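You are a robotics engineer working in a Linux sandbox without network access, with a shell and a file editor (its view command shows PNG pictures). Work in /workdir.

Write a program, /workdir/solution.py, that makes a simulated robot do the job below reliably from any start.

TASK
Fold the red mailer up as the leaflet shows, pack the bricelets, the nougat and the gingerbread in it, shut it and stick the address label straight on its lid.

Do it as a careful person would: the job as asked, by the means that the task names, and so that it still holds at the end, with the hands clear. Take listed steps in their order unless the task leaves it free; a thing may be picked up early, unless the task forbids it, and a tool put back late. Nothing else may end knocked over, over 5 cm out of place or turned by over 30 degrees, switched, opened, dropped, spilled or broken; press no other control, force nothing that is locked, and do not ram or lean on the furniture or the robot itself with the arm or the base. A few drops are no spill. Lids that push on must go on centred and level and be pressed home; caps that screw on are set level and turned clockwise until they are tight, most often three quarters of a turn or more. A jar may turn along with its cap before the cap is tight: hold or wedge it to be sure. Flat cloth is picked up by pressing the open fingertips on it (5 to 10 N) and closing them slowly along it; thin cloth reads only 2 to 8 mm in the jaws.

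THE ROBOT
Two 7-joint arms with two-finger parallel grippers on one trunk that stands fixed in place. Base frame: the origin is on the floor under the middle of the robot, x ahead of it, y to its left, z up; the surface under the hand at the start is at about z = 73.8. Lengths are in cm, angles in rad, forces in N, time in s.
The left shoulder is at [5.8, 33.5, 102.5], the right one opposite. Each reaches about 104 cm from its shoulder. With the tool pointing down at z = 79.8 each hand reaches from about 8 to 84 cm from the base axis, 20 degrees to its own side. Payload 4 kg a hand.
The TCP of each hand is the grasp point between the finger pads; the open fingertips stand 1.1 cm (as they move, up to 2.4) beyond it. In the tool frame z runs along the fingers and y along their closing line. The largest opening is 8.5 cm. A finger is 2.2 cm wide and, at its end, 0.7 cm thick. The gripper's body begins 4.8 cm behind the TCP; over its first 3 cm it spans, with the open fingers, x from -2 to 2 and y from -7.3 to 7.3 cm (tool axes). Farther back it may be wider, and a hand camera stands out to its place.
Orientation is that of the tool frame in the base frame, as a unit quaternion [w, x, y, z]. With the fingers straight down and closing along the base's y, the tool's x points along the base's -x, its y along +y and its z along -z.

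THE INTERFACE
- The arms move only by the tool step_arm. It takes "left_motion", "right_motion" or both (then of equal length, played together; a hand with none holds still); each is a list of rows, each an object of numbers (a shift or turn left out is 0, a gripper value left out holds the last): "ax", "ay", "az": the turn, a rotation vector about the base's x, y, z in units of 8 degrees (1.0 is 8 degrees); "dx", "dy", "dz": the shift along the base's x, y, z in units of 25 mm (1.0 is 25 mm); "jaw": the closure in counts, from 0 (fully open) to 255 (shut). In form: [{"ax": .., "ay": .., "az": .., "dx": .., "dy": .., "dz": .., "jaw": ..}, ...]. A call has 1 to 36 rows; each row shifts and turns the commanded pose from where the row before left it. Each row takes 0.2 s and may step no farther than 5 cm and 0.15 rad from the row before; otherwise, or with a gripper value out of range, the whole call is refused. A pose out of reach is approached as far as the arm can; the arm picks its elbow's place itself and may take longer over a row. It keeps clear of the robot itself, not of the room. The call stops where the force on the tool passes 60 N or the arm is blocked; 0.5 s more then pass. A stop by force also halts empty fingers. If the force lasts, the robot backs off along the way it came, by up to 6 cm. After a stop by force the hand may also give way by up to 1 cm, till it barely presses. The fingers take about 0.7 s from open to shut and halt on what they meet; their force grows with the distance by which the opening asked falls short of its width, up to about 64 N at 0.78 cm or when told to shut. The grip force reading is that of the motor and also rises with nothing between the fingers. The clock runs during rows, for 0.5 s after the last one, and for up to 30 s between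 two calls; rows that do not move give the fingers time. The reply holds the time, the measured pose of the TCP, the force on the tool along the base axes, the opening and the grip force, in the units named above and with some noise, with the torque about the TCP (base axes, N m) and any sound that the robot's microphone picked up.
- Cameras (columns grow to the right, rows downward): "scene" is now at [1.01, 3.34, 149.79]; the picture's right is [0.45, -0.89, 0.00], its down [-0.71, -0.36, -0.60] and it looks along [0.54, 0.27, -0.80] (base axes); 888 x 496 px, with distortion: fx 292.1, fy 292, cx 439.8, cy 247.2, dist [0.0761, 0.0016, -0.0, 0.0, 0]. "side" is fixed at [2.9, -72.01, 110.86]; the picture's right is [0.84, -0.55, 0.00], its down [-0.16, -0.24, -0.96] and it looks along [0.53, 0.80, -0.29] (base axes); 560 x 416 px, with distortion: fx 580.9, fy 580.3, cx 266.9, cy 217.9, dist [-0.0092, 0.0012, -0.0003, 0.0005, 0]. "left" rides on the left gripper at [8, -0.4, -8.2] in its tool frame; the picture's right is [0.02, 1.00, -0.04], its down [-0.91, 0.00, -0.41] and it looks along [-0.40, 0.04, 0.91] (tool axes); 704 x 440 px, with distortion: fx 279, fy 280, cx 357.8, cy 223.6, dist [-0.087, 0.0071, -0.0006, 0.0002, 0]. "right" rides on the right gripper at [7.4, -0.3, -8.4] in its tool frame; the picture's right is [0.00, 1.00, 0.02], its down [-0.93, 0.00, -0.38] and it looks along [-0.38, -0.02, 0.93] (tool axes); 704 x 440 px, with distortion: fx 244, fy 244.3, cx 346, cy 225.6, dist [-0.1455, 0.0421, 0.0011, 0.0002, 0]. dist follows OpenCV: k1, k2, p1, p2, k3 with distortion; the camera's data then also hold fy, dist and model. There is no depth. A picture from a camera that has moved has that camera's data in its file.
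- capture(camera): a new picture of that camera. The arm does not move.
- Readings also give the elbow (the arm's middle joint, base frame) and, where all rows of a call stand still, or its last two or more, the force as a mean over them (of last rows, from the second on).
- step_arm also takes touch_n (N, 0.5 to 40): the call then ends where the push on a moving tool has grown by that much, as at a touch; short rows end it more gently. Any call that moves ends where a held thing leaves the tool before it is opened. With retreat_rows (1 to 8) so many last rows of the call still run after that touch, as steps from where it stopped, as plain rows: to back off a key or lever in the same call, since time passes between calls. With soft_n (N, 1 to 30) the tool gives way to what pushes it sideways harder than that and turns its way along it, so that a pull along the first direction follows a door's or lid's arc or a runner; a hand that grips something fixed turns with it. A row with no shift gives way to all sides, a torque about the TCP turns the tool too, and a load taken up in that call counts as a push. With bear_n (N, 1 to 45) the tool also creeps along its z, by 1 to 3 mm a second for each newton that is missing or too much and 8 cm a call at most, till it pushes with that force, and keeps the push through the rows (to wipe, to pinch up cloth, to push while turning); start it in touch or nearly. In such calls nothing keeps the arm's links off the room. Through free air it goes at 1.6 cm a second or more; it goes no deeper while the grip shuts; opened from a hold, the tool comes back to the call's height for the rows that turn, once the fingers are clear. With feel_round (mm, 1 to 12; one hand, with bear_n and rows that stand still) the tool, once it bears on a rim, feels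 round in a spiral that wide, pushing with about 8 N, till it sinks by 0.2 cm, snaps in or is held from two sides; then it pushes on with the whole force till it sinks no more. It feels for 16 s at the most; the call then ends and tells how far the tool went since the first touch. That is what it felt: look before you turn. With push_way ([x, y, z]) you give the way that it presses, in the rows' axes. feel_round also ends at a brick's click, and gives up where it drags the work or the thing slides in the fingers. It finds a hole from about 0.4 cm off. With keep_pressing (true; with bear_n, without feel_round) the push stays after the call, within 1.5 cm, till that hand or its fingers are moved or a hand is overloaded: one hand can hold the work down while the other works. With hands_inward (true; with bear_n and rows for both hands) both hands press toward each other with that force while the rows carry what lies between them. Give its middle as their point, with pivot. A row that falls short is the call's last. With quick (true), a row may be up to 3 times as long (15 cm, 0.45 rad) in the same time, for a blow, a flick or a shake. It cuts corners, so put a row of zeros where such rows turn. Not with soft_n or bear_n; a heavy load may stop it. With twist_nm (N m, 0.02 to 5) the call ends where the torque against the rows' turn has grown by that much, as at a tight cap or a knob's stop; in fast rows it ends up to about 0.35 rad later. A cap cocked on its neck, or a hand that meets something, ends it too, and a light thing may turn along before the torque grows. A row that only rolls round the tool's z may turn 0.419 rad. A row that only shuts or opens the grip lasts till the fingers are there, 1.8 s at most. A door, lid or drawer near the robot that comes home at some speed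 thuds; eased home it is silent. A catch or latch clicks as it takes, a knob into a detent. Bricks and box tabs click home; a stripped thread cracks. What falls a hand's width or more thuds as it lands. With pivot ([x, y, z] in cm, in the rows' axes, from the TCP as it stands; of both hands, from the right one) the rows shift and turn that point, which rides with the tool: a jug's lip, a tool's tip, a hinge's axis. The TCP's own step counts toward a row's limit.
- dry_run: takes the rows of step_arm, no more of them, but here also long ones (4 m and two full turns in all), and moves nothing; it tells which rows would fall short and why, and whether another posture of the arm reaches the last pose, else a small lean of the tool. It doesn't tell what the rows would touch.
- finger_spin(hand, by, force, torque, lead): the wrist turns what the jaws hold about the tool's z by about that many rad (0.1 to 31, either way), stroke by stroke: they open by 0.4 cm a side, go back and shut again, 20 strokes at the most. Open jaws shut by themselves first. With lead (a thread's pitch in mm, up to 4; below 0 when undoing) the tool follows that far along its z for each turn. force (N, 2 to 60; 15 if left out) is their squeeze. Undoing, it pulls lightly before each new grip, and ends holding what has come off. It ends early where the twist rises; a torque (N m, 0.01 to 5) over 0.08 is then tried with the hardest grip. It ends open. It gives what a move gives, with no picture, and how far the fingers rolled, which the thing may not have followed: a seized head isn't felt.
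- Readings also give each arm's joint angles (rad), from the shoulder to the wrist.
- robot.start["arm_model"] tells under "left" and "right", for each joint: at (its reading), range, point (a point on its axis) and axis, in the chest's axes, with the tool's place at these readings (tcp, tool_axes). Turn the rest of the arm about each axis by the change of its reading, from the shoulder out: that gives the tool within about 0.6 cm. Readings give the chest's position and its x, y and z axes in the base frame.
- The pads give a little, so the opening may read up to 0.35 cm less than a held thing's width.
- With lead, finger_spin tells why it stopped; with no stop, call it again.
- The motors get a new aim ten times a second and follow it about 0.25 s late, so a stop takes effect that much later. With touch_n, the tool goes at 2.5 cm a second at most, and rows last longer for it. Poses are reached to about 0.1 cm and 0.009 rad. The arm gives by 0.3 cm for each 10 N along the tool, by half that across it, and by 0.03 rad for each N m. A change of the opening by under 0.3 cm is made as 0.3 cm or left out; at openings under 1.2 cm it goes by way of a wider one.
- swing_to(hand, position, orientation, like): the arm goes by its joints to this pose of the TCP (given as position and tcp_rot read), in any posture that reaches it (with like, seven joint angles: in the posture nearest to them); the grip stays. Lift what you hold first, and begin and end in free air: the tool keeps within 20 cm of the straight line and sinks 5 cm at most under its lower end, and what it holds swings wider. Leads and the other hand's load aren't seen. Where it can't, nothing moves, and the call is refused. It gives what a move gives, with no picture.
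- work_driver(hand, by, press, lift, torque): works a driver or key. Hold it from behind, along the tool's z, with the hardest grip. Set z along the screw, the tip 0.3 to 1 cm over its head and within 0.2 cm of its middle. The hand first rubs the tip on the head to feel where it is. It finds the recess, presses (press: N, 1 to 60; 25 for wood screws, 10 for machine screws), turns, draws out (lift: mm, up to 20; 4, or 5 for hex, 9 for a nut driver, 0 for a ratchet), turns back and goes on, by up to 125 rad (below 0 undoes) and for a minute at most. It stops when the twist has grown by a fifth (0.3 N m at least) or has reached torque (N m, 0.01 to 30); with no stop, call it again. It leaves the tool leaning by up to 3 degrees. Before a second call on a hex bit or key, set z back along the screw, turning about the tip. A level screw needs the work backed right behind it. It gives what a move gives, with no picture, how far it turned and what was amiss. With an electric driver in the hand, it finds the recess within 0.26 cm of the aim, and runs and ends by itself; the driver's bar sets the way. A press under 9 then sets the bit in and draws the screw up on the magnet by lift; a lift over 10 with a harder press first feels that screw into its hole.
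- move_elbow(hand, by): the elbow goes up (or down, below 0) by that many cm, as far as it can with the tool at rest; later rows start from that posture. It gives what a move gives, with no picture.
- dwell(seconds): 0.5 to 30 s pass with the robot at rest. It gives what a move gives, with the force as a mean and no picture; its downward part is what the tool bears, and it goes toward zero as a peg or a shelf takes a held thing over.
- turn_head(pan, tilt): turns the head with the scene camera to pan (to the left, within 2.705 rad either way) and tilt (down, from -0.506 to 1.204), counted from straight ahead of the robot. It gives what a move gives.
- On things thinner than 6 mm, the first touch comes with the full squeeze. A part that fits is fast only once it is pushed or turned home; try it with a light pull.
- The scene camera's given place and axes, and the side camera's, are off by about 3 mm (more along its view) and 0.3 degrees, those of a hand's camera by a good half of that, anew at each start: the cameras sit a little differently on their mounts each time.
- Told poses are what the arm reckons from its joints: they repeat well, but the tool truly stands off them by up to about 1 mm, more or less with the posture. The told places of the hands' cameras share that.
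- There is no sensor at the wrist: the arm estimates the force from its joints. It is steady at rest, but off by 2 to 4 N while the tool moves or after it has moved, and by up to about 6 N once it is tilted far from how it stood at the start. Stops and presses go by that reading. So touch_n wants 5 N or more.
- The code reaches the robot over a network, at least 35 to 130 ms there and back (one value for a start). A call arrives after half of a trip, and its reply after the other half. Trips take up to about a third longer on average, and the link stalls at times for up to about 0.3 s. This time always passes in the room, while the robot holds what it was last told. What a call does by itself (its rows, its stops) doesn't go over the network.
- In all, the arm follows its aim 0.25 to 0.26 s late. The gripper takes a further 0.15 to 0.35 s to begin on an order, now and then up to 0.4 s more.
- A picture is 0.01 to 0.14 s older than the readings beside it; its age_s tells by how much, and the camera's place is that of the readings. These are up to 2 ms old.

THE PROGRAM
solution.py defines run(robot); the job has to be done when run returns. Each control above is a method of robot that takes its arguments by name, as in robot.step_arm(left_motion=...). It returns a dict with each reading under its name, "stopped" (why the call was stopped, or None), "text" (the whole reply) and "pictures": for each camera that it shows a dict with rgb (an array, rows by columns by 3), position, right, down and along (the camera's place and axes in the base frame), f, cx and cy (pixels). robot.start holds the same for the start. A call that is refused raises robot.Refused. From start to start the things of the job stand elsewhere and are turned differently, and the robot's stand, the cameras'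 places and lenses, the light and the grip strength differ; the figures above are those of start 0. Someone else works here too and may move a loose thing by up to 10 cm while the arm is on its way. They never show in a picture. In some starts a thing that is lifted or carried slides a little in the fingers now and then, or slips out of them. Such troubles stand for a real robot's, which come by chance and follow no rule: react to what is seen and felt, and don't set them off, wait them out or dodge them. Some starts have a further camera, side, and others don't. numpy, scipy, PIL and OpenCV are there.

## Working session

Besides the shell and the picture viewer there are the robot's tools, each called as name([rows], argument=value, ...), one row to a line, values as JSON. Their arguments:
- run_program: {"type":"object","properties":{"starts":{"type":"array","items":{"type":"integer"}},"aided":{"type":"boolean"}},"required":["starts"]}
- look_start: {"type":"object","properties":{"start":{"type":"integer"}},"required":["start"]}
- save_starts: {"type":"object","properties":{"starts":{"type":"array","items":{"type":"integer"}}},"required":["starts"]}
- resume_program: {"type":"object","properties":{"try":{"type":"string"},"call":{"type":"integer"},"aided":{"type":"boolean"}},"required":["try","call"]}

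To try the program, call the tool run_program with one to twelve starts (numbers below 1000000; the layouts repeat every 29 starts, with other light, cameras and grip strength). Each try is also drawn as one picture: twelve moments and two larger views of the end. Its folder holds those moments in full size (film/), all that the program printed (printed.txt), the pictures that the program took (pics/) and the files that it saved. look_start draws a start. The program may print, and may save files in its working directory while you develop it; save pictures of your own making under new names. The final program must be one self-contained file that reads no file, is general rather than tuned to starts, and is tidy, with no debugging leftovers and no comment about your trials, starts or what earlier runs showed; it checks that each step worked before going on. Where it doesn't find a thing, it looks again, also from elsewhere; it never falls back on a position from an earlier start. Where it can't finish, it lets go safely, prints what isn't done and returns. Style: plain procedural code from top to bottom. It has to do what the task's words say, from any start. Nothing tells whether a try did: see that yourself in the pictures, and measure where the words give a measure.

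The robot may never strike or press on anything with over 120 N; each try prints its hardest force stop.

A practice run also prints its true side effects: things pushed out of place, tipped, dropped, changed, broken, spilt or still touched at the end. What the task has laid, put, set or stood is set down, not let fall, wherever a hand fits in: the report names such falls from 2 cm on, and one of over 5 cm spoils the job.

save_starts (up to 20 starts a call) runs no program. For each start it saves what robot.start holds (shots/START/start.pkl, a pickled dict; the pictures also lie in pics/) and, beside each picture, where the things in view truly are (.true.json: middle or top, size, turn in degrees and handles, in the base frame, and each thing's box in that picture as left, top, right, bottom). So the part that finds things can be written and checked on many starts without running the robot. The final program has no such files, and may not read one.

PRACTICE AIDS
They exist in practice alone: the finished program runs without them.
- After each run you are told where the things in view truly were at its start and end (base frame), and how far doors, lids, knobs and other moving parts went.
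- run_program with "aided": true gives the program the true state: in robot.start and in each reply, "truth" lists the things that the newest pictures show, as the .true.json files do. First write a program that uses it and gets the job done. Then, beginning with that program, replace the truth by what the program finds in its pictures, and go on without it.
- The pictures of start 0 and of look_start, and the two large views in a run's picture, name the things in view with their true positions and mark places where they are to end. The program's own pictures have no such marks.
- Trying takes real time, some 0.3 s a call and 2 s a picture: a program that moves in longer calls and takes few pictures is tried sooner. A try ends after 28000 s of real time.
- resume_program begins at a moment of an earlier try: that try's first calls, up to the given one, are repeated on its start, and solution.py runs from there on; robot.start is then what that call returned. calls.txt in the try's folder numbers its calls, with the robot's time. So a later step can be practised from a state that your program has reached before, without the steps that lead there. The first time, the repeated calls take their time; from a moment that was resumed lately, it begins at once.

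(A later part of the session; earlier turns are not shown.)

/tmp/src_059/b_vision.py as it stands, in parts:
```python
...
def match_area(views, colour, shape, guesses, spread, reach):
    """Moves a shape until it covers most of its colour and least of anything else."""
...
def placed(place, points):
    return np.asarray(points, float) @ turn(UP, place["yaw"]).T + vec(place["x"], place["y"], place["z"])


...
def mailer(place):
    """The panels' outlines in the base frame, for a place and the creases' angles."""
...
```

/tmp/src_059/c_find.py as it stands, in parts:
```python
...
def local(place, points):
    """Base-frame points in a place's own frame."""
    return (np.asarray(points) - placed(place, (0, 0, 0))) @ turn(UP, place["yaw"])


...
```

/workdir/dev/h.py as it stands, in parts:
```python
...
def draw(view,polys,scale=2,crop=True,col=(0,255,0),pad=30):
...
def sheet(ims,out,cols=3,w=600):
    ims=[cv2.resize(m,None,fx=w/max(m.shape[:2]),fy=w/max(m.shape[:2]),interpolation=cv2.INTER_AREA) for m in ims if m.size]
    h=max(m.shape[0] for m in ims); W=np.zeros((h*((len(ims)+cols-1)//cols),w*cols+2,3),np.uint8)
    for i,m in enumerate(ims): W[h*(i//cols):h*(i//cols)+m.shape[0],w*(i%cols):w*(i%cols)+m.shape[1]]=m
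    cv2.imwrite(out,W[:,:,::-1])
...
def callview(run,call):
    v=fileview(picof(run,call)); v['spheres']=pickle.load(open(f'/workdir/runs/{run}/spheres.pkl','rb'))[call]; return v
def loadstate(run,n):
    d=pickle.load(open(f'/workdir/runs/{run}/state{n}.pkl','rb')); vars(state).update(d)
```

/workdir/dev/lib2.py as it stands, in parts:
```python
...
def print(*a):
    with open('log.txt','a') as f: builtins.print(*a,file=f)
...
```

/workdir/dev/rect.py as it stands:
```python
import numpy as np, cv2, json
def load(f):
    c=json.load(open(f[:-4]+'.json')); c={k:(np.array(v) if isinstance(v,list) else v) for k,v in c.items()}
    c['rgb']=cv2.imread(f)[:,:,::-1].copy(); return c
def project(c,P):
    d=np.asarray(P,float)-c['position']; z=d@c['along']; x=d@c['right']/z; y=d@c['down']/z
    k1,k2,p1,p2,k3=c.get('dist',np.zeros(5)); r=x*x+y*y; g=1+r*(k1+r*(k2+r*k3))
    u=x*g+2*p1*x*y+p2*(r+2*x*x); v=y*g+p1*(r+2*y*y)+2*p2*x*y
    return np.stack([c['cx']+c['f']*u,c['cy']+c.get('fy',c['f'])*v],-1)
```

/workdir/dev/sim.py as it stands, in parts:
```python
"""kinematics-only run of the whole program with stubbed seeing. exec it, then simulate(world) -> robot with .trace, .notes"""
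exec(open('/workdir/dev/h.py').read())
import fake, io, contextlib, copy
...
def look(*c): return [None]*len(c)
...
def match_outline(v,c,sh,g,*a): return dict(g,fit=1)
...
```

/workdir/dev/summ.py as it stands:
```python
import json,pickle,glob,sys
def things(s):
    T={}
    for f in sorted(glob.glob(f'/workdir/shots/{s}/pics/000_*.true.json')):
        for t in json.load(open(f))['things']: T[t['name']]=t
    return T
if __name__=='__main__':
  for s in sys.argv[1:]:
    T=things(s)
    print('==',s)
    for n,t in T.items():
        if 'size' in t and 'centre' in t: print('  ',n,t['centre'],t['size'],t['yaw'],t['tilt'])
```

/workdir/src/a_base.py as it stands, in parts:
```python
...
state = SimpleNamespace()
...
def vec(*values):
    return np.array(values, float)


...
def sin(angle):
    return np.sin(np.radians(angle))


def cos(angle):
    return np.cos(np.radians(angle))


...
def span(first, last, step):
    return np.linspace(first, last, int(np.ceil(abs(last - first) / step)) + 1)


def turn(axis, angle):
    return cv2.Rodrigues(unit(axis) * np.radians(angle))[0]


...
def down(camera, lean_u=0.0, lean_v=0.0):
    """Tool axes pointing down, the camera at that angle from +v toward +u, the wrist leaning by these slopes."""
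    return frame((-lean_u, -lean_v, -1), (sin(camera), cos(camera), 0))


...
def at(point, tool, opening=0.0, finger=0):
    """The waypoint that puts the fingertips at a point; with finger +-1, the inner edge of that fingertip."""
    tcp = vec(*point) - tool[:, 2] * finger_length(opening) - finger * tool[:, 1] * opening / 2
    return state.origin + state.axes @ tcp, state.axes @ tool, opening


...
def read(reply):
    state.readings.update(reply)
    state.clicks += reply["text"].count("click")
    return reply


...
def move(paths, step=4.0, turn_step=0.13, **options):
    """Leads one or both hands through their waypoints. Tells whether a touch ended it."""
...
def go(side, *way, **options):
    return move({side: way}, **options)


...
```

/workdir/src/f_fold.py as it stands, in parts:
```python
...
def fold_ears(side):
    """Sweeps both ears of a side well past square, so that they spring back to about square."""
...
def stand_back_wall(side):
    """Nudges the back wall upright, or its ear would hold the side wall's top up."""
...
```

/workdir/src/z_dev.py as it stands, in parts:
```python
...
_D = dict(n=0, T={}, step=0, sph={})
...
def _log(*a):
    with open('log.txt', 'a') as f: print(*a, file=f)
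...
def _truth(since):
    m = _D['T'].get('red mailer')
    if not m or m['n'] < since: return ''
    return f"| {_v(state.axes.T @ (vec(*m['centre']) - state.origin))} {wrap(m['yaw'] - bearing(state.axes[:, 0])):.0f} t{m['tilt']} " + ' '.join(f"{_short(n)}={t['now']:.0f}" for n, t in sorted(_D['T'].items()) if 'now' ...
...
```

```bash
cd /workdir && dev/lg 064 68 4 "=box|#.*set_back:11(29|31)" | tail -4; dev/lg 064 68 5 | sed -n '9,62p' | sed -E 's/ L\([^)]*\) g[^ ]* F\([^)]*\)//; s/ fw=90//' 
```

```text
#79 set_back:1131 L(-4.6 1.2 2.8) g0.00/55.9 F(-3 2 11) R(20.4 1.0 0.1) g0.00/50.7 F(1 -1 15) | (-0.1 0.2 0.1) 0 bw=154 fw=36 lbe=-30 lid=2 rbe=-30
#80 set_back:1131 L(-4.6 1.1 2.6) g0.00/52.9 F(-3 2 8) R(20.4 1.0 0.1) g0.00/51.3 F(1 -1 15) | (-0.1 0.2 0.1) 0 bw=156 fw=36 lbe=-40 lid=2 rbe=-40
#81 set_back:1131 L(-4.6 1.1 2.5) g0.00/52.8 F(-2 2 6) R(20.4 1.0 0.1) g0.00/51.3 F(1 -1 15) | (-0.1 0.2 0.1) 0 bw=157 fw=36 lbe=-46 lid=2 rbe=-46
=box x=54.44 y=0.77 yaw=-90.5 back=97.9 lid=-2.4 tuck=0.8 front=37.1 fit=0.90 | (-0.0 -0.0 0.1) 1 rbe=-22
#104 fold_ears:1170 R(14.0 -3.0 10.0) g0.00/46.4 F(-1 3 0) | (0.1 -0.1 0.1) 0 rbe=88 rfe=89
#105 stand_back_wall:1178 R(24.0 2.0 13.1) g0.00/47.1 F(-2 3 0) | (0.1 -0.1 0.1) 0 bw=80 lbe=-22 rfe=89
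=box x=54.29 y=0.64 yaw=-90.9 back=79.9 lid=0.1 tuck=1.8 fit=0.93 | (-0.1 0.0 0.1) 0 bw=80 lbe=-22 rfe=89
#108 stand_back_wall:1183 R(9.5 15.6 12.0) g0.00/47.4 F(-2 2 -1) | (-0.1 0.0 0.1) 0 bw=80 lbe=-22 rbe=88
#109 stand_back_wall:1184 R(9.5 6.4 12.0) g0.00/46.8 F(-1 4 1) | (-0.1 0.0 0.1) 0 bw=92 lid=3 rbe=88 rlw=2
#110 stand_back_wall:1185 R(9.4 10.0 12.0) g0.00/47.3 F(1 1 1) | (-0.1 0.0 0.1) 0 bw=92 lbe=-22 rbe=88
#111 stand_back_wall:1186 R(23.7 2.4 13.0) g0.00/46.8 F(0 3 0) | (-0.1 0.0 0.1) 0 bw=92 lbe=-22 rfe=89
=box x=54.31 y=0.70 yaw=-90.9 back=91.9 lid=1.1 tuck=-0.5 fit=0.94 | (0.0 -0.0 0.1) 0 bw=92 lbe=-22 rfe=89
#114 raise_flap:1204 R(24.9 -1.5 12.5) g0.00/46.7 F(-3 4 0) | (-0.4 -0.0 3.3) 0 t12 bw=92 lbe=-22 low=2 lwt=6
#115 raise_flap:1205 R(25.0 -1.5 4.5) g0.00/47.1 F(-3 2 1) | (-0.4 -0.0 3.2) 0 t12 bw=92 fw=91 lbe=-22 low=2 lwt=6
#116 raise_flap:1206 R(23.5 -1.5 4.5) g0.00/46.5 F(-2 1 0) | (-0.4 -0.0 3.2) 0 t12 bw=92 fw=91 lbe=-22 low=2 lwt=6
#117 raise_flap:1208 R(21.0 -1.5 6.0) g0.00/46.8 F(1 3 0) | (-0.1 0.2 0.1) 1 fw=70 rbe=88 rfe=89 riw=10 row=28 rwt=11
#118 raise_flap:1210 R(10.0 -1.5 11.6) g0.00/46.3 F(-1 -1 -1) | (0.0 0.1 0.1) 1 fw=70 rbe=89 rfe=89 riw=6 rlw=2 row=86 rwt=6
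#119 raise_flap:1211 | (-0.1 0.1 0.1) 0 rbe=89 rfe=89 riw=5 rlw=2 row=86 rwt=5
!lowfit x=54.71 y=0.75 z=74.44 yaw=-90.2 front=90.0 back=91.9 lid=1.1 tuck=-0.5 front ear1=88.0 back ear1=85.0 outer1=90.6 fit=0.52
=box x=54.33 y=0.69 yaw=-91.2 outer1=91.0 fit=0.62 | (-0.0 0.1 0.1) 0 rbe=89 rfe=89 riw=5 rlw=2 row=87 rwt=5
#125 roll_in:1232 R(13.6 -1.5 10.8) g6.80/0.1 F(-2 2 0) | (-0.0 0.1 0.1) 0 rbe=88 rfe=89 riw=4 rlw=2 row=86 rwt=4
#126 roll_in:1233 R(7.5 -1.4 6.5) g6.80/0.7 F(-1 3 3) | (-0.0 0.1 0.1) 0 bw=80 rbe=95 rfe=90 riw=16 rlw=2 row=90 rwt=69
#127 roll_in:1234 R(7.4 -1.5 4.5) g3.84/0.3 F(-2 4 4) | (-0.1 0.1 0.1) 0 bw=81 rbe=94 rfe=90 riw=62 rlw=2 row=90 rwt=69
#128 clamp_side:1239 R(8.4 -1.5 4.3) g2.01/0.4 F(-2 4 1) | (-0.1 0.1 0.1) 0 bw=82 rbe=90 rfe=90 riw=89 rlw=2 row=90 rwt=67
#129 clamp_side:1241 R(8.6 -1.5 2.5) g1.73/1.0 F(-2 2 1) | (-0.1 0.1 0.1) 0 bw=82 rbe=89 rfe=90 riw=100 rlw=2 row=89 rwt=68
#130 clamp_side:1242 R(9.1 -1.5 2.6) g0.65/65.6 F(-4 3 0) | (-0.0 0.1 0.1) 0 bw=82 rbe=90 rfe=90 riw=112 rlw=2 row=90 rwt=68
#131 clamp_side:1244 R(9.1 -1.5 2.6) g0.65/65.9 F(-4 3 0) | (-0.0 0.1 0.1) 0 bw=83 rbe=90 rfe=90 riw=112 rlw=2 row=90 rwt=
#132 clamp_side:1246 R(9.1 -1.4 2.6) g0.65/65.4 F(-1 1 15) | (-0.0 0.1 0.1) 0 bw=83 rbe=90 rfe=90 riw=112 rlw=2 row=90 rwt=68
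#133 clamp_side:1247 R(9.1 -1.4 2.6) g0.65/58.5 F(-3 3 0) | (-0.0 0.1 0.1) 0 bw=83 rbe=90 rfe=90 riw=113 rlw=2 row=90 rwt=67
#134 clamp_side:1248 R(9.1 -1.6 1.8) g2.99/0.1 F(-1 3 0) | (-0.0 0.1 0.1) 0 bw=83 rbe=89 rfe=90 riw=105 rlw=2 row=89 rwt=63
#135 lock_side:1257 R(9.0 -1.5 8.4) g2.99/0.1 F(2 1 -1) | (-0.0 0.1 0.1) 0 rbe=88 rfe=89 riw=69 rlw=2 row=56 rwt=39
#136 lock_side:1258 R(8.9 -1.5 8.1) g0.00/53.0 F(1 3 0) | (-0.0 0.1 0.1) 0 rbe=88 rfe=89 riw=70 rlw=2 row=50 rwt=40
#137 lock_side:1261 R(8.9 -1.4 7.5) g0.00/52.6 F(1 1 8) | (-0.1 0.1 0.1) 1 rbe=89 rfe=89 riw=74 rlw=2 row=50 rwt=42
#138 lock_side:1261 R(8.8 -1.4 7.5) g0.00/53.0 F(0 1 12) | (-0.1 0.2 0.1) 1 rbe=90 rfe=89 riw=74 rlw=2 row=50 rwt=41
#139 lock_side:1261 R(8.7 -1.4 7.5) g0.00/52.8 F(0 0 15) | (-0.1 0.2 0.1) 1 rbe=92 rfe=89 riw=74 rlw=2 row=51 rwt=41
#140 lock_side:1261 R(8.5 -1.4 7.4) g0.00/55.8 F(0 -1 20) | (-0.1 0.2 0.1) 1 rbe=96 rfe=89 riw=74 rlw=2 row=52 rwt=41
#141 lock_side:1261 R(8.5 -1.4 7.4) g0.00/56.4 F(-1 -2 25) | (-0.1 0.2 0.1) 1 rbe=97 rfe=89 riw=74 rlw=2 row=53 rwt=41
#142 lock_side:1262 R(9.1 -1.5 9.9) g5.00/0.0 F(1 3 -3) | (-0.0 0.1 0.1) 0 rbe=88 rfe=89 riw=66 rlw=2 row=49 rwt=38
#143 lock_side:1265 R(9.7 -1.4 5.7) g5.17/10.1 F(9 -3 26) | (-0.1 0.1 0.1) 1 bw=86 rbe=80 rfe=89 riw=7 rlw=2 row=35 rwt=110
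#144 clamp_side:1239 R(10.0 -1.1 5.1) g3.13/54.9 F(19 5 20) | (-0.9 0.1 0.1) 2 bw=87 rbe=90 rfe=86 riw=-36 rlw=2 row=28 rwt=156
#145 clamp_side:1241 R(9.9 -1.1 5.1) g3.13/54.5 F(22 -2 48) | (-0.9 0.1 0.1) 2 bw=87 rbe=90 rfe=86 riw=-40 rlw=2 row=28 rwt=159
#146 clamp_side:1242 R(10.0 -1.0 5.0) g3.13/54.7 F(15 -1 45) | (-0.9 0.1 0.1) 2 bw=87 rbe=90 rfe=86 riw=-40 rlw=2 row=28 rwt=160
#147 clamp_side:1244 R(10.0 -1.0 5.0) g3.13/54.2 F(15 0 45) | (-0.9 0.1 0.1) 2 bw=87 rbe=90 rfe=86 riw=-40 rlw=2 row=27 
#148 clamp_side:1244 R(10.0 -1.0 5.0) g3.13/54.4 F(15 0 45) | (-0.9 0.1 0.1) 2 bw=87 rbe=90 rfe=86 riw=-40 rlw=2 row=27 
#149 clamp_side:1244 R(10.0 -1.0 5.0) g3.13/54.6 F(14 0 45) | (-0.9 0.1 0.1) 2 bw=87 rbe=90 rfe=86 riw=-40 rlw=2 row=27 
#150 clamp_side:1249 R(10.0 -1.0 5.0) g3.13/40.2 F(15 0 45) | (-0.9 0.2 0.1) 2 bw=87 rbe=90 rfe=86 riw=-41 rlw=2 row=27 rwt=162
#151 clamp_side:1241 R(9.9 -1.0 5.0) g3.13/64.3 F(22 -3 47) | (-1.0 0.2 0.1) 2 bw=87 rbe=90 rfe=86 riw=-41 rlw=2 row=27 rwt=162
#152 clamp_side:1242 R(10.0 -1.0 5.0) g3.13/64.5 F(14 1 43) | (-1.0 0.2 0.1) 2 bw=87 rbe=90 rfe=86 riw=-42 rlw=2 row=27 rwt=162
#153 clamp_side:1244 R(9.9 -1.0 5.0) g3.09/64.8 F(14 2 43) | (-1.0 0.2 0.2) 2 bw=87 rbe=90 rfe=86 riw=-42 rlw=2 row=27 
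#154 clamp_side:1244 R(9.9 -1.0 5.0) g3.09/64.1 F(14 2 43) | (-1.0 0.2 0.2) 2 bw=87 rbe=90 rfe=85 riw=-42 rlw=2 row=27 
#155 clamp_side:1244 R(9.9 -0.9 5.0) g3.09/63.2 F(13 2 41) | (-1.0 0.2 0.2) 2 bw=87 rbe=89 rfe=85 riw=-42 rlw=2 row=27 
#156 clamp_side:1249 R(9.9 -0.9 5.0) g3.09/40.7 F(14 1 45) | (-1.0 0.2 0.1) 2 bw=87 rbe=89 rfe=85 riw=-42 rlw=2 row=27 rwt=162
#157 clamp_side:1241 R(9.9 -0.9 5.0) g3.09/65.1 F(22 0 45) | (-1.0 0.2 0.1) 2 bw=87 rbe=89 rfe=85 riw=-41 rlw=2 row=27 rwt=162
#158 clamp_side:1242 R(9.9 -0.9 5.0) g3.09/64.1 F(13 1 41) | (-1.0 0.2 0.1) 2 bw=87 rbe=89 rfe=85 riw=-41 rlw=2 row=27 rwt=162
#159 clamp_side:1244 R(9.9 -0.9 5.0) g3.09/63.8 F(13 2 43) | (-1.0 0.2 0.1) 2 bw=87 rbe=89 rfe=85 riw=-41 rlw=2 row=26 
#160 clamp_side:1244 R(9.9 -0.9 5.0) g3.09/63.6 F(13 2 43) | (-1.0 0.2 0.1) 2 bw=87 rbe=89 rfe=85 riw=-41 rlw=2 row=26 
#161 clamp_side:1244 R(9.9 -0.9 5.0) g3.09/63.2 F(13 2 41) | (-1.0 0.2 0.1) 2 bw=87 rbe=89 rfe=85 riw=-41 rlw=2 row=26 
#162 clamp_side:1249 R(9.9 -0.9 5.0) g3.09/40.5 F(14 3 42) | (-1.0 0.3 0.1) 2 bw=87 rbe=88 rfe=85 riw=-41 rlw=2 row=26 rwt=162
```

```bash
cd /workdir && cat > dev/sides <<'EOF'
#!/usr/bin/env python3
import sys,re,glob
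for a in sys.argv[1:]:
  for f in sorted(glob.glob(f'/workdir/runs/{a}_*/log.txt')):
    t=open(f).read()
    for k in (5,6):
        m=re.search(rf'^STEP {k} .*?(?=^STEP {k+1} |\Z)',t,re.S|re.M)
        if not m: continue
        L=m[0].split('\n'); ri=[l for l in L if ' roll_in:' in l]
        if not ri: continue
        h=re.search(r' ([LR])\(',ri[0])[1].lower()
        def g(l,*ks): return '/'.join((re.search(rf' {x}=(-?\d+)',l) or [0,'-'])[1] for x in ks)
        backs=[re.search(r'back=(\d+)',l)[1] for l in L[:L.index(ri[0])] if l.startswith('=box') and 'back=' in l]
        cl=[l for l in L if ' clamp_side:' in l]; 
        print(f.split('start')[1][:-8],k,h,'seen',','.join(backs[-3:]),'|',*[g(l,'bw',h+'be',h+'fe',h+'wt',h+'iw') for l in ri[1:3]],'| n',len(cl),g(cl[-1],'bw',h+'wt',h+'iw') if cl else '','press',sum(' lock_side:' in l for l in L)-4)
EOF
chmod +x dev/sides; dev/sides 058 059 064
```

```text
58 5 l seen 71,87 | 82/92/90/65/22 84/92/90/87/43 | n 7 86/82/97 press 1
58 6 r seen 88,87,87 | -/90/90/72/13 -/90/90/101/28 | n 7 -/88/92 press 1
59 5 l seen 76,87 | 86/90/90/73/13 86/90/90/102/29 | n 7 86/83/96 press 1
59 6 r seen 88,86,88 | -/90/91/72/13 -/90/90/104/24 | n 13 -/82/97 press 1
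60 5 r seen 68,88 | 82/94/90/73/14 84/89/90/92/40 | n 7 86/85/94 press 1
60 6 l seen 88,87,89 | -/90/92/73/13 -/90/91/104/28 | n 7 -/84/95 press 1
62 5 r seen 79,92 | 87/90/90/73/12 87/91/90/101/29 | n 19 87/82/97 press 1
62 6 l seen 87,87,87 | -/90/91/72/13 -/90/90/102/25 | n 13 -/82/98 press 1
66 5 r seen 78,90 | 86/90/91/72/13 86/90/90/104/24 | n 13 87/96/84 press 0
66 6 l seen 86,87,88 | -/90/90/73/13 -/90/90/101/29 | n 7 -/79/100 press 1
67 5 r seen 66,85,85 | 79/97/92/71/15 80/94/92/61/71 | n 39 82/91/3 press 23
69 5 r seen 67,88 | 83/90/90/72/13 85/90/90/100/27 | n 7 86/83/97 press 1
69 6 l seen 87,87,88 | -/90/90/72/13 -/90/90/103/30 | n 7 -/86/93 press 1
12 5 r seen 78,92 | 87/90/90/73/13 87/90/90/104/24 | n 7 87/85/95 press 1
12 6 l seen 88,88,88 | -/90/90/72/13 -/90/90/104/25 | n 7 -/83/96 press 1
13 5 r seen 80,91 | 87/90/91/72/13 87/90/91/104/24 | n 7 87/88/92 press 0
13 6 l seen 87,87,88 | -/90/90/73/13 -/90/90/101/32 | n 7 -/86/94 press 1
15 5 r seen 76,92 | 88/90/90/73/13 88/90/90/104/26 | n 7 88/85/95 press 1
15 6 l seen 88,88,88 | -/90/90/73/13 -/90/90/101/29 | n 7 -/81/98 press 1
18 5 l seen 77,89 | 84/90/90/72/13 85/90/90/96/32 | n 7 85/79/100 press 1
18 6 r seen 87,86,87 | -/90/90/72/13 -/90/90/103/26 | n 13 -/80/99 press 1
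67 5 r seen 73,92 | 86/90/90/74/13 86/90/90/104/24 | n 7 86/81/98 press 1
67 6 l seen 87,86,87 | -/90/91/72/13 -/90/90/101/29 | n 7 -/87/93 press 1
16 5 l seen 79,91 | 88/90/91/74/13 88/90/90/104/25 | n 7 88/80/99 press 1
16 6 r seen 88,87,88 | -/90/91/72/13 -/90/90/103/26 | n 7 -/88/92 press 0
18 5 l seen 79,89 | 84/90/90/72/13 85/91/90/95/34 | n 13 85/79/100 press 1
18 6 r seen 87,87,88 | -/90/91/72/13 -/90/90/101/27 | n 7 -/78/101 press 1
42 5 r seen 79,91 | 87/90/90/72/13 87/90/90/104/24 | n 13 87/83/97 press 1
42 6 l seen 88,87,88 | -/90/90/73/13 -/90/90/102/29 | n 7 -/86/94 press 1
43 5 r seen 75,93 | 86/90/90/73/12 86/90/90/104/24 | n 7 86/87/92 press 1
43 6 l seen 88,87,87 | -/90/90/73/13 -/90/90/104/24 | n 7 -/86/94 press 1
46 5 r seen 60,73,75 | 68/96/90/48/39 68/91/90/19/105 | n 9 -/139/-27 press 5
68 5 r seen 79,91 | 80/95/90/69/16 81/94/90/69/62 | n 69 88/136/28 press 23
```

```bash
cd /workdir && cat dev/h.py | head -60; ls runs/064_start68/pics | head -40 | tr '\n' ' '; grep -n "capture" runs/064_start68/calls.txt | tail -12 | cut -c1-80
```

```text
"""offline harness"""
import sys,glob,pickle,time,json; sys.path.insert(0,'/workdir/dev')
import numpy as np
np.set_printoptions(precision=2,suppress=True,linewidth=200)
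for f in sorted(glob.glob('/workdir/src/[a-y]_*.py')): exec(compile(open(f).read(),f,'exec'),globals())
from summ import things
import rect
def startviews(s):
    d=pickle.load(open(f'/workdir/shots/{s}/start.pkl','rb')); state.readings=dict(d); state.mounts={}; state.table=73.8
    return {n:dict(p,name=n,rgb=np.asarray(p['rgb'],np.float32),spheres=robot_spheres()) for n,p in d['pictures'].items()}
def fileview(f):
    c=rect.load(f); return dict(c,name=f.split('_')[-1][:-4],rgb=c['rgb'].astype(np.float32),spheres=np.array([[0,0,-100,1.]]))
def draw(view,polys,scale=2,crop=True,col=(0,255,0),pad=30):
    eye,ax=camera_pose(view,state.mounts); c=dict(view,position=eye,right=ax[:,0],down=ax[:,1],along=ax[:,2])
    im=cv2.resize(view['rgb'].astype(np.uint8),None,fx=scale,fy=scale,interpolation=cv2.INTER_CUBIC); Q=[]
    for p in polys:
        P=np.vstack([np.linspace(a,b,8) for a,b in zip(p,np.roll(p,-1,0))]); d=(P-eye)@ax; P=P[d[:,2]>0.45*np.linalg.norm(d,axis=1)]
        if len(P)<2: continue
        q=(rect.project(c,P)+0.5)*scale-0.5; Q.append(q)
        cv2.polylines(im,[(q*8).astype(np.int32)],False,col,1,cv2.LINE_AA,3)
    if crop and Q:
        Q=np.vstack(Q); a=np.maximum(Q.min(0)-pad*scale,0).astype(int); b=(Q.max(0)+pad*scale).astype(int); im=im[a[1]:b[1],a[0]:b[0]]
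    return im
def sheet(ims,out,cols=3,w=600):
    ims=[cv2.resize(m,None,fx=w/max(m.shape[:2]),fy=w/max(m.shape[:2]),interpolation=cv2.INTER_AREA) for m in ims if m.size]
    h=max(m.shape[0] for m in ims); W=np.zeros((h*((len(ims)+cols-1)//cols),w*cols+2,3),np.uint8)
    for i,m in enumerate(ims): W[h*(i//cols):h*(i//cols)+m.shape[0],w*(i%cols):w*(i%cols)+m.shape[1]]=m
    cv2.imwrite(out,W[:,:,::-1])
def show(p): return ' '.join(f"{k if isinstance(k,str) else k[0]+str(k[1])}={v:.2f}" for k,v in p.items())
def picof(run,call):
    """picture file of a capture call"""
    d=glob.glob(f'/workdir/runs/{run}')[0]
    caps=[int(l.split()[0]) for l in open(f'{d}/calls.txt') if l.strip().endswith('capture')]
    fs=[f for f in sorted(glob.glob(f'{d}/pics/*.png')) if not f.split('/')[-1].startswith('000')]
    return fs[caps.index(call)-len(caps)]
def callview(run,call):
    v=fileview(picof(run,call)); v['spheres']=pickle.load(open(f'/workdir/runs/{run}/spheres.pkl','rb'))[call]; return v
def loadstate(run,n):
    d=pickle.load(open(f'/workdir/runs/{run}/state{n}.pkl','rb')); vars(state).update(d)
000_left.json 000_left.png 000_right.json 000_right.png 000_scene.json 000_scene.png 000_side.json 000_side.png 005_scene.json 005_scene.png 007_left.json 007_left.png 008_right.json 008_right.png 012_left.json 012_left.png 013_right.json 013_right.png 015_left.json 015_left.png 016_right.json 016_right.png 024_scene.json 024_scene.png 025_scene.json 025_scene.png 026_scene.json 026_scene.png 027_scene.json 027_scene.png 028_scene.json 028_scene.png 029_scene.json 029_scene.png 030_scene.json 030_scene.png 031_scene.json 031_scene.png 035_scene.json 035_scene.png 70:70 126.1 s capture
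88:88 166.1 s capture
89:89 166.1 s capture
106:106 211.2 s capture
107:107 211.3 s capture
112:112 221.6 s capture
113:113 221.7 s capture
120:120 233.0 s capture
121:121 233.0 s capture
122:122 233.3 s capture
123:123 233.3 s capture
124:124 233.4 s capture
```

```bash
cd /workdir && cat > /tmp/t1.py <<'EOF'
exec(open('/workdir/dev/h.py').read())
import re
ims=[]
for run in ['064_start68','058_start67','058_start58','058_start60','058_start69','064_start18','064_start42','064_start43','064_start16']:
    loadstate(run,5); t=open(f'/workdir/runs/{run}/log.txt').read(); L=t[t.index('STEP 5'):].split('\n')
    i=[k for k,l in enumerate(L) if ' roll_in:' in l][0]; rf=[l for l in L[:i] if ' raise_flap:' in l]; n=int(rf[-1][1:].split()[0])
    side=-state.holder; b=[l for l in L[:i] if l.startswith('=box') and 'back=' in l][-1]
    box=dict(state.box,**{k:float(v) for k,v in re.findall(r'(x|y|yaw|back|lid|tuck)=(\S+)',b.split('|')[0])}); box.update({('outer',side):87,('top',side):5,('inner',side):4,('front ear',side):89,('back ear',side):88})
    views=[callview(run,n+1),callview(run,n+2)]
    sp={"x":1.5,"y":1.5,"yaw":4,'back':8,'lid':1,('outer',side):5}
    p=match_outline(views,red,mailer,match_area(views,red,mailer,[box],sp,36),sp)
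    print(run,box['back'],'->',round(p['back']+p['lid']*.7,1),round(p['fit'],2),[re.findall(r'bw=\d+',l) for l in rf+L[i:i+3]])
    if len(ims)<4: ims+=[draw(v,mailer(p)) for v in views]
sheet(ims,'/tmp/a.png',4,450)
EOF
python3 /tmp/t1.py
```

```text
064_start68 91.9 -> 80.8 0.77 [['bw=92'], ['bw=92'], ['bw=92'], [], [], [], [], ['bw=80'], ['bw=81']]
058_start67 85.3 -> 79.8 0.99 [['bw=83'], ['bw=83'], ['bw=83'], [], [], [], [], ['bw=79'], ['bw=80']]
058_start58 87.3 -> 82.2 0.83 [['bw=85'], ['bw=85'], ['bw=85'], [], [], ['bw=82'], ['bw=82'], ['bw=82'], ['bw=84']]
058_start60 88.3 -> 80.5 0.93 [['bw=87'], ['bw=87'], ['bw=87'], [], [], [], [], ['bw=82'], ['bw=84']]
058_start69 88.4 -> 84.8 0.98 [['bw=87'], ['bw=87'], ['bw=87'], [], [], ['bw=83'], ['bw=83'], ['bw=83'], ['bw=85']]
064_start18 89.9 -> 85.6 0.97 [['bw=89'], ['bw=89'], ['bw=89'], [], [], ['bw=84'], ['bw=84'], ['bw=84'], ['bw=85']]
064_start42 91.7 -> 87.4 0.94 [['bw=91'], ['bw=91'], ['bw=91'], [], [], ['bw=87'], ['bw=87'], ['bw=87'], ['bw=87']]
064_start43 93.3 -> 87.6 1.0 [['bw=92'], ['bw=92'], ['bw=92'], [], [], ['bw=86'], ['bw=86'], ['bw=86'], ['bw=86']]
064_start16 91.0 -> 89.6 0.83 [['bw=92'], ['bw=92'], ['bw=92'], [], [], ['bw=88'], ['bw=88'], ['bw=88'], ['bw=88']]
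```

```bash
cd /workdir && cat > src/x_exp.py <<'EOF'
def first_side():
    side = -state.holder; first = True
    def peek(tag, **ang):
        _log('PEEK', tag)
        v = look(-side); p = match_outline(v, red, mailer, {**state.box, **{(k, side): a for k, a in ang.items()}}, {'back': 8, 'x': .3, 'y': .3, 'yaw': 1})
        _log('PEEK', tag, f"{p['back']:.1f} {p['fit']:.2f}", _truth(_D['n']))
    fold_ears(side)
    stand_back_wall(side)
    roll, pivot, lean = (12, 15.5, 20)
    tool, pivot, foot = down(180, side * 0.42), vec(-side * pivot, 0, 0), vec(0, -5.85, 0.1)
    rest = state.aim[-side]
    def held(tip, wall):
        tipping, leaning = turn(Y, -side * tip), turn(X, wall)
        tcp = pivot + tipping @ (foot + leaning @ (local(state.box, rest[0]) - foot) - pivot)
        return placed(state.box, tcp), state.axes @ tipping @ leaning @ state.axes.T @ rest[1], 0
    def hook(angle, tip=0, shift=(0, 0, 0)):
        end = pivot + turn(Y, -side * tip) @ (vec(side * (9.3 + 14.55 * cos(angle)), -1.5, 14.55 * sin(angle)) - pivot)
        return at(end + 2.6 * tool[:, 2] + 1.35 * side * np.sign(tool[0, 1]) * tool[:, 1] + shift, tool)
    move({-side: [held(roll, 0)], side: [hook(-3, roll, (side * 1.5, 0, 8))]})
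    go(side, hook(-3, roll, (side * 1.5, 0, 0)))
    go(side, hook(-3, roll), step=1)
    parts = span(0, 1, 0.15)
    for pp in (parts[:4], parts[4:]):
        move({-side: [held(roll * (1 - f), lean * min(1, 3 * f)) for f in pp], side: [hook(38 * f, roll * (1 - f)) for f in pp]}, step=1)
        peek('low', outer=30)
    for k in range(2):
        for a, b in ((38, 55), (55, 70), (70, 80), (80, 88)):
            go(side, *[hook(x) for x in span(a, b, 4)]); peek(b, outer=b)
        go(-side, rest); peek('rest', outer=88)
        go(side, *[hook(x) for x in span(88, 30, 4)], hook(30, 0, (side * 2, 0, 6))); peek('down', outer=45)
        if k: break
        stand_back_wall(side)
        go(side, hook(30, 0, (side * 2, 0, 6)), hook(30)); peek('again', outer=45)


EOF
dev/mk 064_start68 5 5
```

```text
resume 064_start68 call 96
```

resume_program(try="064_start68", call=96, aided=true)

```text
start 68: the program ran to its end; ended at 276 s after 63 calls; force stops 0; side effects: none; picture: runs/065_start68/film.png
truly, at the start (base frame, cm): red mailer middle [56.7, 8.4, 74.5], turned -131.0 degrees; bricelets middle [54.4, -37.7, 75.2], turned 90.0 degrees; red mailer inside top [57.0, 8.1, 74.6], turned -131.0 degrees; nougat middle [63.3, -31.8, 75.2], turned -96.0 degrees; gingerbread middle [76.5, -34.7, 75.2], turned 111.0 degrees; address label middle [57.1, 36.8, 81.9], turned -88.0 degrees; red mailer front wall middle [49.5, 14.5, 74.5], turned to 0.0 degrees (shut 90.0, open 0.0); red mailer right front ear middle [42.0, 5.6, 74.5], turned to -0.0 degrees (shut 90.0, open 0.0); red mailer right inner wall middle [43.2, -7.2, 74.5], turned to 0.0 degrees (shut 90.0, open 0.0); red mailer left front ear middle [57.3, 23.3, 74.5], turned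 to -0.0 degrees (shut 90.0, open 0.0); red mailer right outer wall middle [48.2, -1.4, 74.5], turned to -0.0 degrees (shut 90.0, open 0.0); red mailer right lid wing middle [63.6, -12.5, 74.5], turned to 0.0 degrees (shut 90.0, open 0.0); red mailer right back ear middle [56.0, -6.6, 74.5], turned to 0.0 degrees (shut 90.0, open 0.0); red mailer right wall top middle [45.7, -4.3, 74.5], turned to 0.0 degrees (shut 90.0, open 0.0); red mailer left outer wall middle [65.1, 18.2, 74.5], turned to -0.0 degrees (shut 90.0, open 0.0); red mailer back wall middle [63.8, 2.2, 74.5], turned to -0.0 degrees (shut 90.0, open 0.0)
truly, at the end (base frame, cm): red mailer middle [55.2, 0.5, 74.5], turned -92.0 degrees; bricelets middle [54.4, -37.7, 75.2], turned 90.0 degrees; red mailer inside top [55.6, 0.5, 74.6], turned -92.0 degrees; nougat middle [63.3, -31.8, 75.2], turned -96.0 degrees; gingerbread middle [76.5, -34.7, 75.2], turned 111.0 degrees; address label middle [57.1, 36.8, 81.9], turned -88.0 degrees; red mailer tuck flap middle [64.4, 0.2, 96.2], turned to -0.0 degrees (shut 90.0, open 0.0); red mailer right inner wall middle [54.6, -16.8, 82.4], turned to 1.2 degrees (shut 90.0, open 0.0); red mailer left lid wing middle [63.5, 11.5, 87.4], turned to 0.6 degrees (shut 90.0, open 0.0); red mailer lid middle [63.0, 0.2, 87.3], turned to -0.3 degrees (shut 90.0, open 0.0); red mailer right lid wing middle [60.8, -10.2, 87.6], turned to 43.9 degrees (shut 90.0, open 0.0); red mailer left front ear middle [48.3, 12.5, 77.6], turned to 0.9 degrees (shut 90.0, open 0.0); red mailer front wall middle [47.8, 0.8, 77.7], turned to 62.8 degrees (shut 90.0, open 0.0); red mailer right wall top middle [54.7, -14.2, 79.7], turned to 1.2 degrees (shut 90.0, open 0.0); red mailer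 right front ear middle [49.8, -8.4, 78.8], turned to 88.6 degrees (shut 90.0, open 0.0); red mailer back wall middle [61.6, 0.3, 78.1], turned to 81.5 degrees (shut 90.0, open 0.0)
truly, parts that move: red mailer front wall turns from 90 (shut) to 0 (open) degrees: 0 at the start, -36.7 to 127.7 on the way, 62.8 at the end; red mailer right front ear turns from 90 (shut) to 0 (open) degrees: -0 at the start, -0 to 158.4 on the way, 88.6 at the end; red mailer right inner wall turns from 90 (shut) to 0 (open) degrees: 0 at the start, -0.1 to 10.3 on the way, 1.2 at the end; red mailer left front ear turns from 90 (shut) to 0 (open) degrees: -0 at the start, -0 to 1 on the way, 0.9 at the end; red mailer right outer wall turns from 90 (shut) to 0 (open) degrees: -0 at the start, -0.5 to 88.7 on the way, 43.8 at the end; red mailer right lid wing turns from 90 (shut) to 0 (open) degrees: 0 at the start, 0 to 86.2 on the way, 43.9 at the end; red mailer right back ear turns from 90 (shut) to 0 (open) degrees: 0 at the start, -46.5 to 156.1 on the way, 87.5 at the end; red mailer right wall top turns from 90 (shut) to 0 (open) degrees: 0 at the start, -0.2 to 10.8 on the way, 1.2 at the end
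The mailer is folded, packed, shut and labelled.
```

```bash
cd /workdir && grep -E "^PEEK .* |=box|FAIL|Error" runs/065_start68/log.txt | cut -c1-150; dev/lg 064 43 13 | tail -22; dev/lg 064 43 14 | sed -n '1,11p;26,40p'
```

```text
=box x=54.30 y=0.68 yaw=-90.9 back=79.8 lid=0.4 tuck=1.6 fit=0.93 | (-0.0 0.0 0.1) -0 t0 bw=80 fw=90 lbe=-22 rfe=89
=box x=54.29 y=0.70 yaw=-90.9 back=92.0 lid=1.0 tuck=-0.8 fit=0.90 | (0.0 0.0 0.1) -0 t0 bw=92 fw=90 lbe=-22 rfe=89
PEEK low 89.7 0.61 | (-0.2 0.1 1.8) -0 t7 bw=91 fw=70 low=2 lwt=3 rbe=88 rfe=89 riw=7 row=10 rwt=7
PEEK low 96.2 0.93 | (-0.1 0.1 0.1) -0 t0 fw=70 rbe=88 rfe=89 riw=10 row=28 rwt=11
PEEK 55 95.5 0.92 | (-0.0 0.1 0.1) -0 t0 fw=70 rbe=88 rfe=89 riw=9 row=46 rwt=9
PEEK 70 85.6 0.91 | (-0.3 0.2 0.1) 1 t0 fw=70 rbe=88 rfe=89 riw=5 rlw=6 row=65 rwt=6
PEEK 80 86.8 0.87 | (-0.0 0.1 0.1) -0 t0 fw=70 rbe=88 rfe=89 riw=5 rlw=6 row=77 rwt=6
PEEK 88 87.2 0.87 | (-0.0 0.1 0.1) -0 t0 fw=70 rbe=89 rfe=89 riw=5 rlw=6 row=86 rwt=5
PEEK rest 92.0 1.00 | (-0.1 0.0 0.1) -0 t0 fw=90 rbe=89 rfe=89 riw=4 rlw=6 row=86 rwt=5
PEEK down 92.0 1.00 | (-0.0 0.1 0.1) -0 t0 bw=80 fw=90 lbe=-21 rfe=89
=box x=54.38 y=0.67 yaw=-91.3 back=80.2 lid=-1.4 tuck=-0.6 fit=0.67 | (-0.0 0.0 0.1) 0 t0 bw=80 fw=90 lbe=-21 rfe=89 rlw=6
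=box x=54.37 y=0.65 yaw=-91.2 back=92.7 lid=-0.3 tuck=0.0 fit=0.65 | (-0.0 0.0 0.1) 0 t0 bw=92 fw=90 lbe=-21
PEEK again 92.7 1.00 | (-0.0 0.0 0.1) 0 t0 bw=92 fw=90 lbe=-21 row=41
PEEK 55 92.7 1.00 | (-0.0 0.0 0.1) 0 t0 bw=92 fw=90 rbe=89 rfe=89 rlw=7 row=54
PEEK 70 92.7 1.00 | (-0.0 0.0 0.1) 0 t0 fw=90 rbe=88 rfe=89 riw=2 rlw=32 row=68 rwt=2
PEEK 80 92.7 1.00 | (-0.2 0.1 0.3) 1 t1 fw=91 rbe=88 rfe=89 riw=2 rlw=64 row=79 rwt=2
PEEK 88 92.7 1.00 | (-0.1 0.0 0.3) 1 t2 fw=92 rbe=89 rfe=90 riw=2 rlw=86 row=89 rwt=2
PEEK rest 92.7 1.00 | (-0.1 0.0 0.3) 0 t2 fw=92 rbe=89 rfe=90 riw=2 rlw=86 row=89 rwt=2
PEEK down 92.7 1.00 | (-0.0 0.0 0.1) 0 t0 bw=78 fw=90 lbe=-18 rfe=89
#379 peel_label:1473 L(-7.4 -4.7 -0.0) g1.96/0.0 F(4 0 2) | (35.0 -7.6 -7.3) -6 fw=89 lid=91 rbe=90 rfe=90 riw=92 rlw=96 row=90 rwt=88 tf=89
#380 peel_label:1474 L(-2.7 -3.1 -0.0) g1.96/0.0 F(3 0 2) | (35.0 -7.6 -7.3) -6 low=90 lwt=88 lid=91 rbe=90 rfe=90 riw=92 rlw=96 row=90 rwt=88
#381 peel_label:1476 L(-2.8 -3.0 -0.0) g1.23/0.0 F(3 0 1) | (35.0 -7.6 -7.3) -6 low=90 lwt=88 lid=91 rbe=90 rfe=90 riw=92 rlw=96 row=90 rwt=88
#382 peel_label:1477 L(-2.8 -3.0 -0.0) g0.33/0.2 F(3 0 1) | (35.0 -7.6 -7.3) -6 low=90 lwt=88 lid=91 rbe=90 rfe=90 riw=92 rlw=96 row=90 rwt=88
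#383 peel_label:1476 L(-2.8 -3.0 -0.0) g1.33/0.5 F(3 0 1) | (35.0 -7.6 -7.3) -6 low=90 lwt=88 lid=91 rbe=90 rfe=90 riw=92 rlw=96 row=90 rwt=88
#384 peel_label:1477 L(-2.8 -3.0 0.0) g0.23/0.4 F(3 0 1) | (35.0 -7.6 -7.3) -6 low=90 lwt=88 lid=91 rbe=90 rfe=90 riw=92 rlw=96 row=90 rwt=88
#385 peel_label:1476 L(-2.8 -3.0 0.0) g1.36/0.1 F(3 0 1) | (35.0 -7.6 -7.3) -6 low=90 lwt=88 lid=91 rbe=90 rfe=90 riw=92 rlw=96 row=90 rwt=88
#386 peel_label:1477 L(-2.8 -3.1 0.1) g0.04/86.9 F(3 1 4) | (35.0 -7.6 -7.3) -6 low=90 lwt=88 lid=91 rbe=90 rfe=90 riw=92 rlw=96 row=90 rwt=88
#387 peel_label:1481 L(-1.3 -1.0 9.0) g0.23/86.5 F(3 1 2) | (35.0 -7.6 -7.3) -6 low=90 lwt=88 lid=91 rbe=90 rfe=90 riw=92 rlw=96 row=90 rwt=88
#388 carry_label:1497 L(-28.0 1.8 9.3) g0.23/87.6 F(2 1 2) | (-2.1 1.0 -7.2) 0 lbe=90 lfe=90 liw=91 llw=97 low=90 lwt=88 rlw=96 row=90 rwt=88
#389 carry_label:1499 L(-28.0 1.8 9.3) g0.23/87.8 F(3 1 1) | (-2.1 1.0 -7.2) 0 lbe=90 lfe=90 liw=91 llw=97 low=90 lwt=88 rlw=96 row=90 rwt=88
!TEXT left hand out of reach, approached as far as the arm can: row 1  
#390 carry_label:1497 L(-15.3 -0.7 9.4) g0.23/87.3 F(3 0 2) | (-2.1 1.0 -7.2) 0 bw=91 fw=89 lbe=90 lfe=90 liw=91 llw=97 low=90 lwt=88 lid=91 tf=89
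#391 carry_label:1497 L(-2.9 -3.0 9.5) g0.16/85.8 F(3 1 2) | (-2.1 1.0 -7.2) 0 fw=89 lbe=90 lfe=90 liw=91 llw=97 low=90 lwt=88 lid=91 rwt=88 tf=89
#392 take_label:1512 R(-1.0 2.1 17.3) g8.36/0.0 F(0 0 -2) | (-2.1 1.0 -7.2) 0 fw=89 lbe=90 lfe=90 liw=91 llw=97 low=90 lwt=88 lid=91 rwt=88 tf=89
#393 take_label:1514 L(-2.9 -3.0 9.5) g0.16/86.9 F(3 0 2) | (-2.1 1.0 -7.2) 0 fw=89 lbe=90 lfe=90 liw=91 llw=97 low=90 lwt=88 lid=91 rwt=88 tf=89
#394 take_label:1515 L(-2.9 -3.0 9.5) g0.12/86.0 F(3 0 2) R(-1.0 2.1 17.4) g8.36/0.0 F(1 0 -2) | (-2.1 1.0 -7.2) 0 fw=89 lbe=90 lfe=90 liw=91 llw=97 low=90 lwt=88 li
=label x=51.45 y=-15.45 z=90.57 yaw=-73.1 front=91.4 back=89.7 lid=89.7 tuck=90.0 front ear-1=90.0 back ear-1=90.0 wing-1=95.0 outer-1=90.0 top-1=90.0 inner-1=90.0 f
#397 take_label:1514 L(-2.8 -3.1 9.5) g0.12/86.6 F(4 2 3) | (-2.5 1.1 -7.2) 12 fw=89 lbe=90 lfe=90 liw=91 llw=97 low=90 lwt=88 lid=91 rwt=88 tf=89
#398 take_label:1515 L(-2.9 -3.1 9.5) g0.23/87.1 F(4 2 2) R(-1.7 2.4 17.4) g8.36/0.0 F(0 1 -2) | (-2.5 1.1 -7.2) 12 fw=89 lbe=90 lfe=90 liw=91 llw=97 low=90 lwt=88 l
=label x=50.80 y=-15.86 z=90.56 yaw=-84.8 front=91.4 back=89.7 lid=89.7 tuck=90.0 front ear-1=90.0 back ear-1=90.0 wing-1=95.0 outer-1=90.0 top-1=90.0 inner-1=90.0 f
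STEP 14 lay_label () call 400 t 731.5  
STEP 14 lay_label () call 400 t 731.5  
#401 lay_label:1530 L(-1.0 -2.3 6.5) g0.23/86.9 F(2 1 1) R(8.0 3.1 12.9) g8.36/0.0 F(-1 0 1) | (-2.3 1.1 -7.2) 13 bw=91 fw=89 lfe=90 liw=91 llw=97 low=90 lwt=88 lid=
#402 lay_label:1531 L(-2.4 -3.0 1.8) g0.00/85.1 F(2 1 0) | (-2.4 0.9 -7.2) 14 bw=91 fw=89 lbe=90 lfe=90 liw=91 llw=97 low=90 lwt=88 lid=90 tf=90
#403 lay_label:1532 R(1.5 1.2 2.7) g3.56/0.0 F(0 0 0) | (-2.4 0.9 -7.2) 15 fw=89 lfe=90 liw=91 llw=97 low=90 lwt=88 lid=90 rlw=96 rwt=88 tf=90
#404 lay_label:1533 R(1.4 1.5 -0.0) g3.56/0.3 F(-1 1 8) | (-2.4 0.9 -7.2) 15 fw=89 llw=97 lwt=88 lid=90 rfe=90 riw=92 rlw=96 row=90 rwt=88 tf=89
#405 lay_label:1534 L(-2.5 -3.0 1.7) g0.00/85.3 F(1 1 -3) R(1.4 1.5 -0.0) g3.56/0.7 F(-1 1 8) | (-2.4 0.9 -7.2) 15 fw=89 llw=97 lwt=88 lid=90 rfe=90 riw=92 rlw=96 ro
#406 lay_label:1535 L(-2.4 -3.0 2.4) g1.48/0.2 F(3 3 0) | (-2.6 0.7 -7.2) 14 fw=89 lwt=88 lid=91 rbe=90 rfe=90 riw=92 rlw=96 row=90 rwt=88 tf=89
#407 lay_label:1536 L(-6.2 -4.5 2.4) g1.48/0.0 F(2 1 1) | (-2.6 0.7 -7.2) 14 lfe=90 liw=91 llw=97 lwt=88 lid=91 rfe=90 riw=92 rlw=96 row=90 rwt=88
#408 lay_label:1537 L(-15.2 -3.5 7.4) g1.48/0.1 F(2 1 1) | (-2.6 0.7 -7.2) 14 bw=91 fw=89 lid=91 rbe=90 rfe=90 riw=92 rlw=96 row=90 rwt=88 tf=89
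#409 lay_label:1541 R(-0.0 1.0 -0.1) g4.45/0.9 F(0 -3 7) | (-2.5 0.7 -7.2) 14 bw=91 fw=89 lid=91 rbe=90 rfe=90 riw=92 rlw=96 row=90 rwt=88 tf=88
#410 lay_label:1541 R(-2.1 1.1 -0.1) g4.45/1.2 F(0 -1 6) | (-2.4 0.6 -7.2) 14 bw=91 fw=89 llw=97 lwt=88 lid=91 riw=92 rlw=96 row=90 rwt=88 tf=88
=box x=51.19 y=-13.28 yaw=-85.2 fit=1.00 | (0.0 0.1 0.2) 0 bw=91 lbe=90 lfe=90 liw=91 llw=97 low=90 lwt=88 lid=91 rwt=88 tf=88
=label x=50.61 y=-15.90 z=81.84 yaw=-92.2 front=91.4 back=89.7 lid=89.7 tuck=90.0 front ear-1=90.0 back ear-1=90.0 wing-1=95.0 outer-1=90.0 top-1=90.0 inner-1=90.0 f
#428 lay_label:1545 R(15.7 -2.2 30.6) g8.52/0.1 F(-2 -2 0) | (0.0 0.1 0.2) 0 bw=91 fw=89 lbe=90 lfe=90 liw=91 llw=97 low=90 lwt=88 lid=91 tf=88
#429 lay_label:1545 R(16.5 -2.6 31.0) g8.52/0.0 F(-2 0 -1) | (0.0 0.1 0.2) 0 bw=91 fw=89 lbe=90 lfe=90 liw=91 llw=97 low=90 lwt=88 lid=91 tf=88
```

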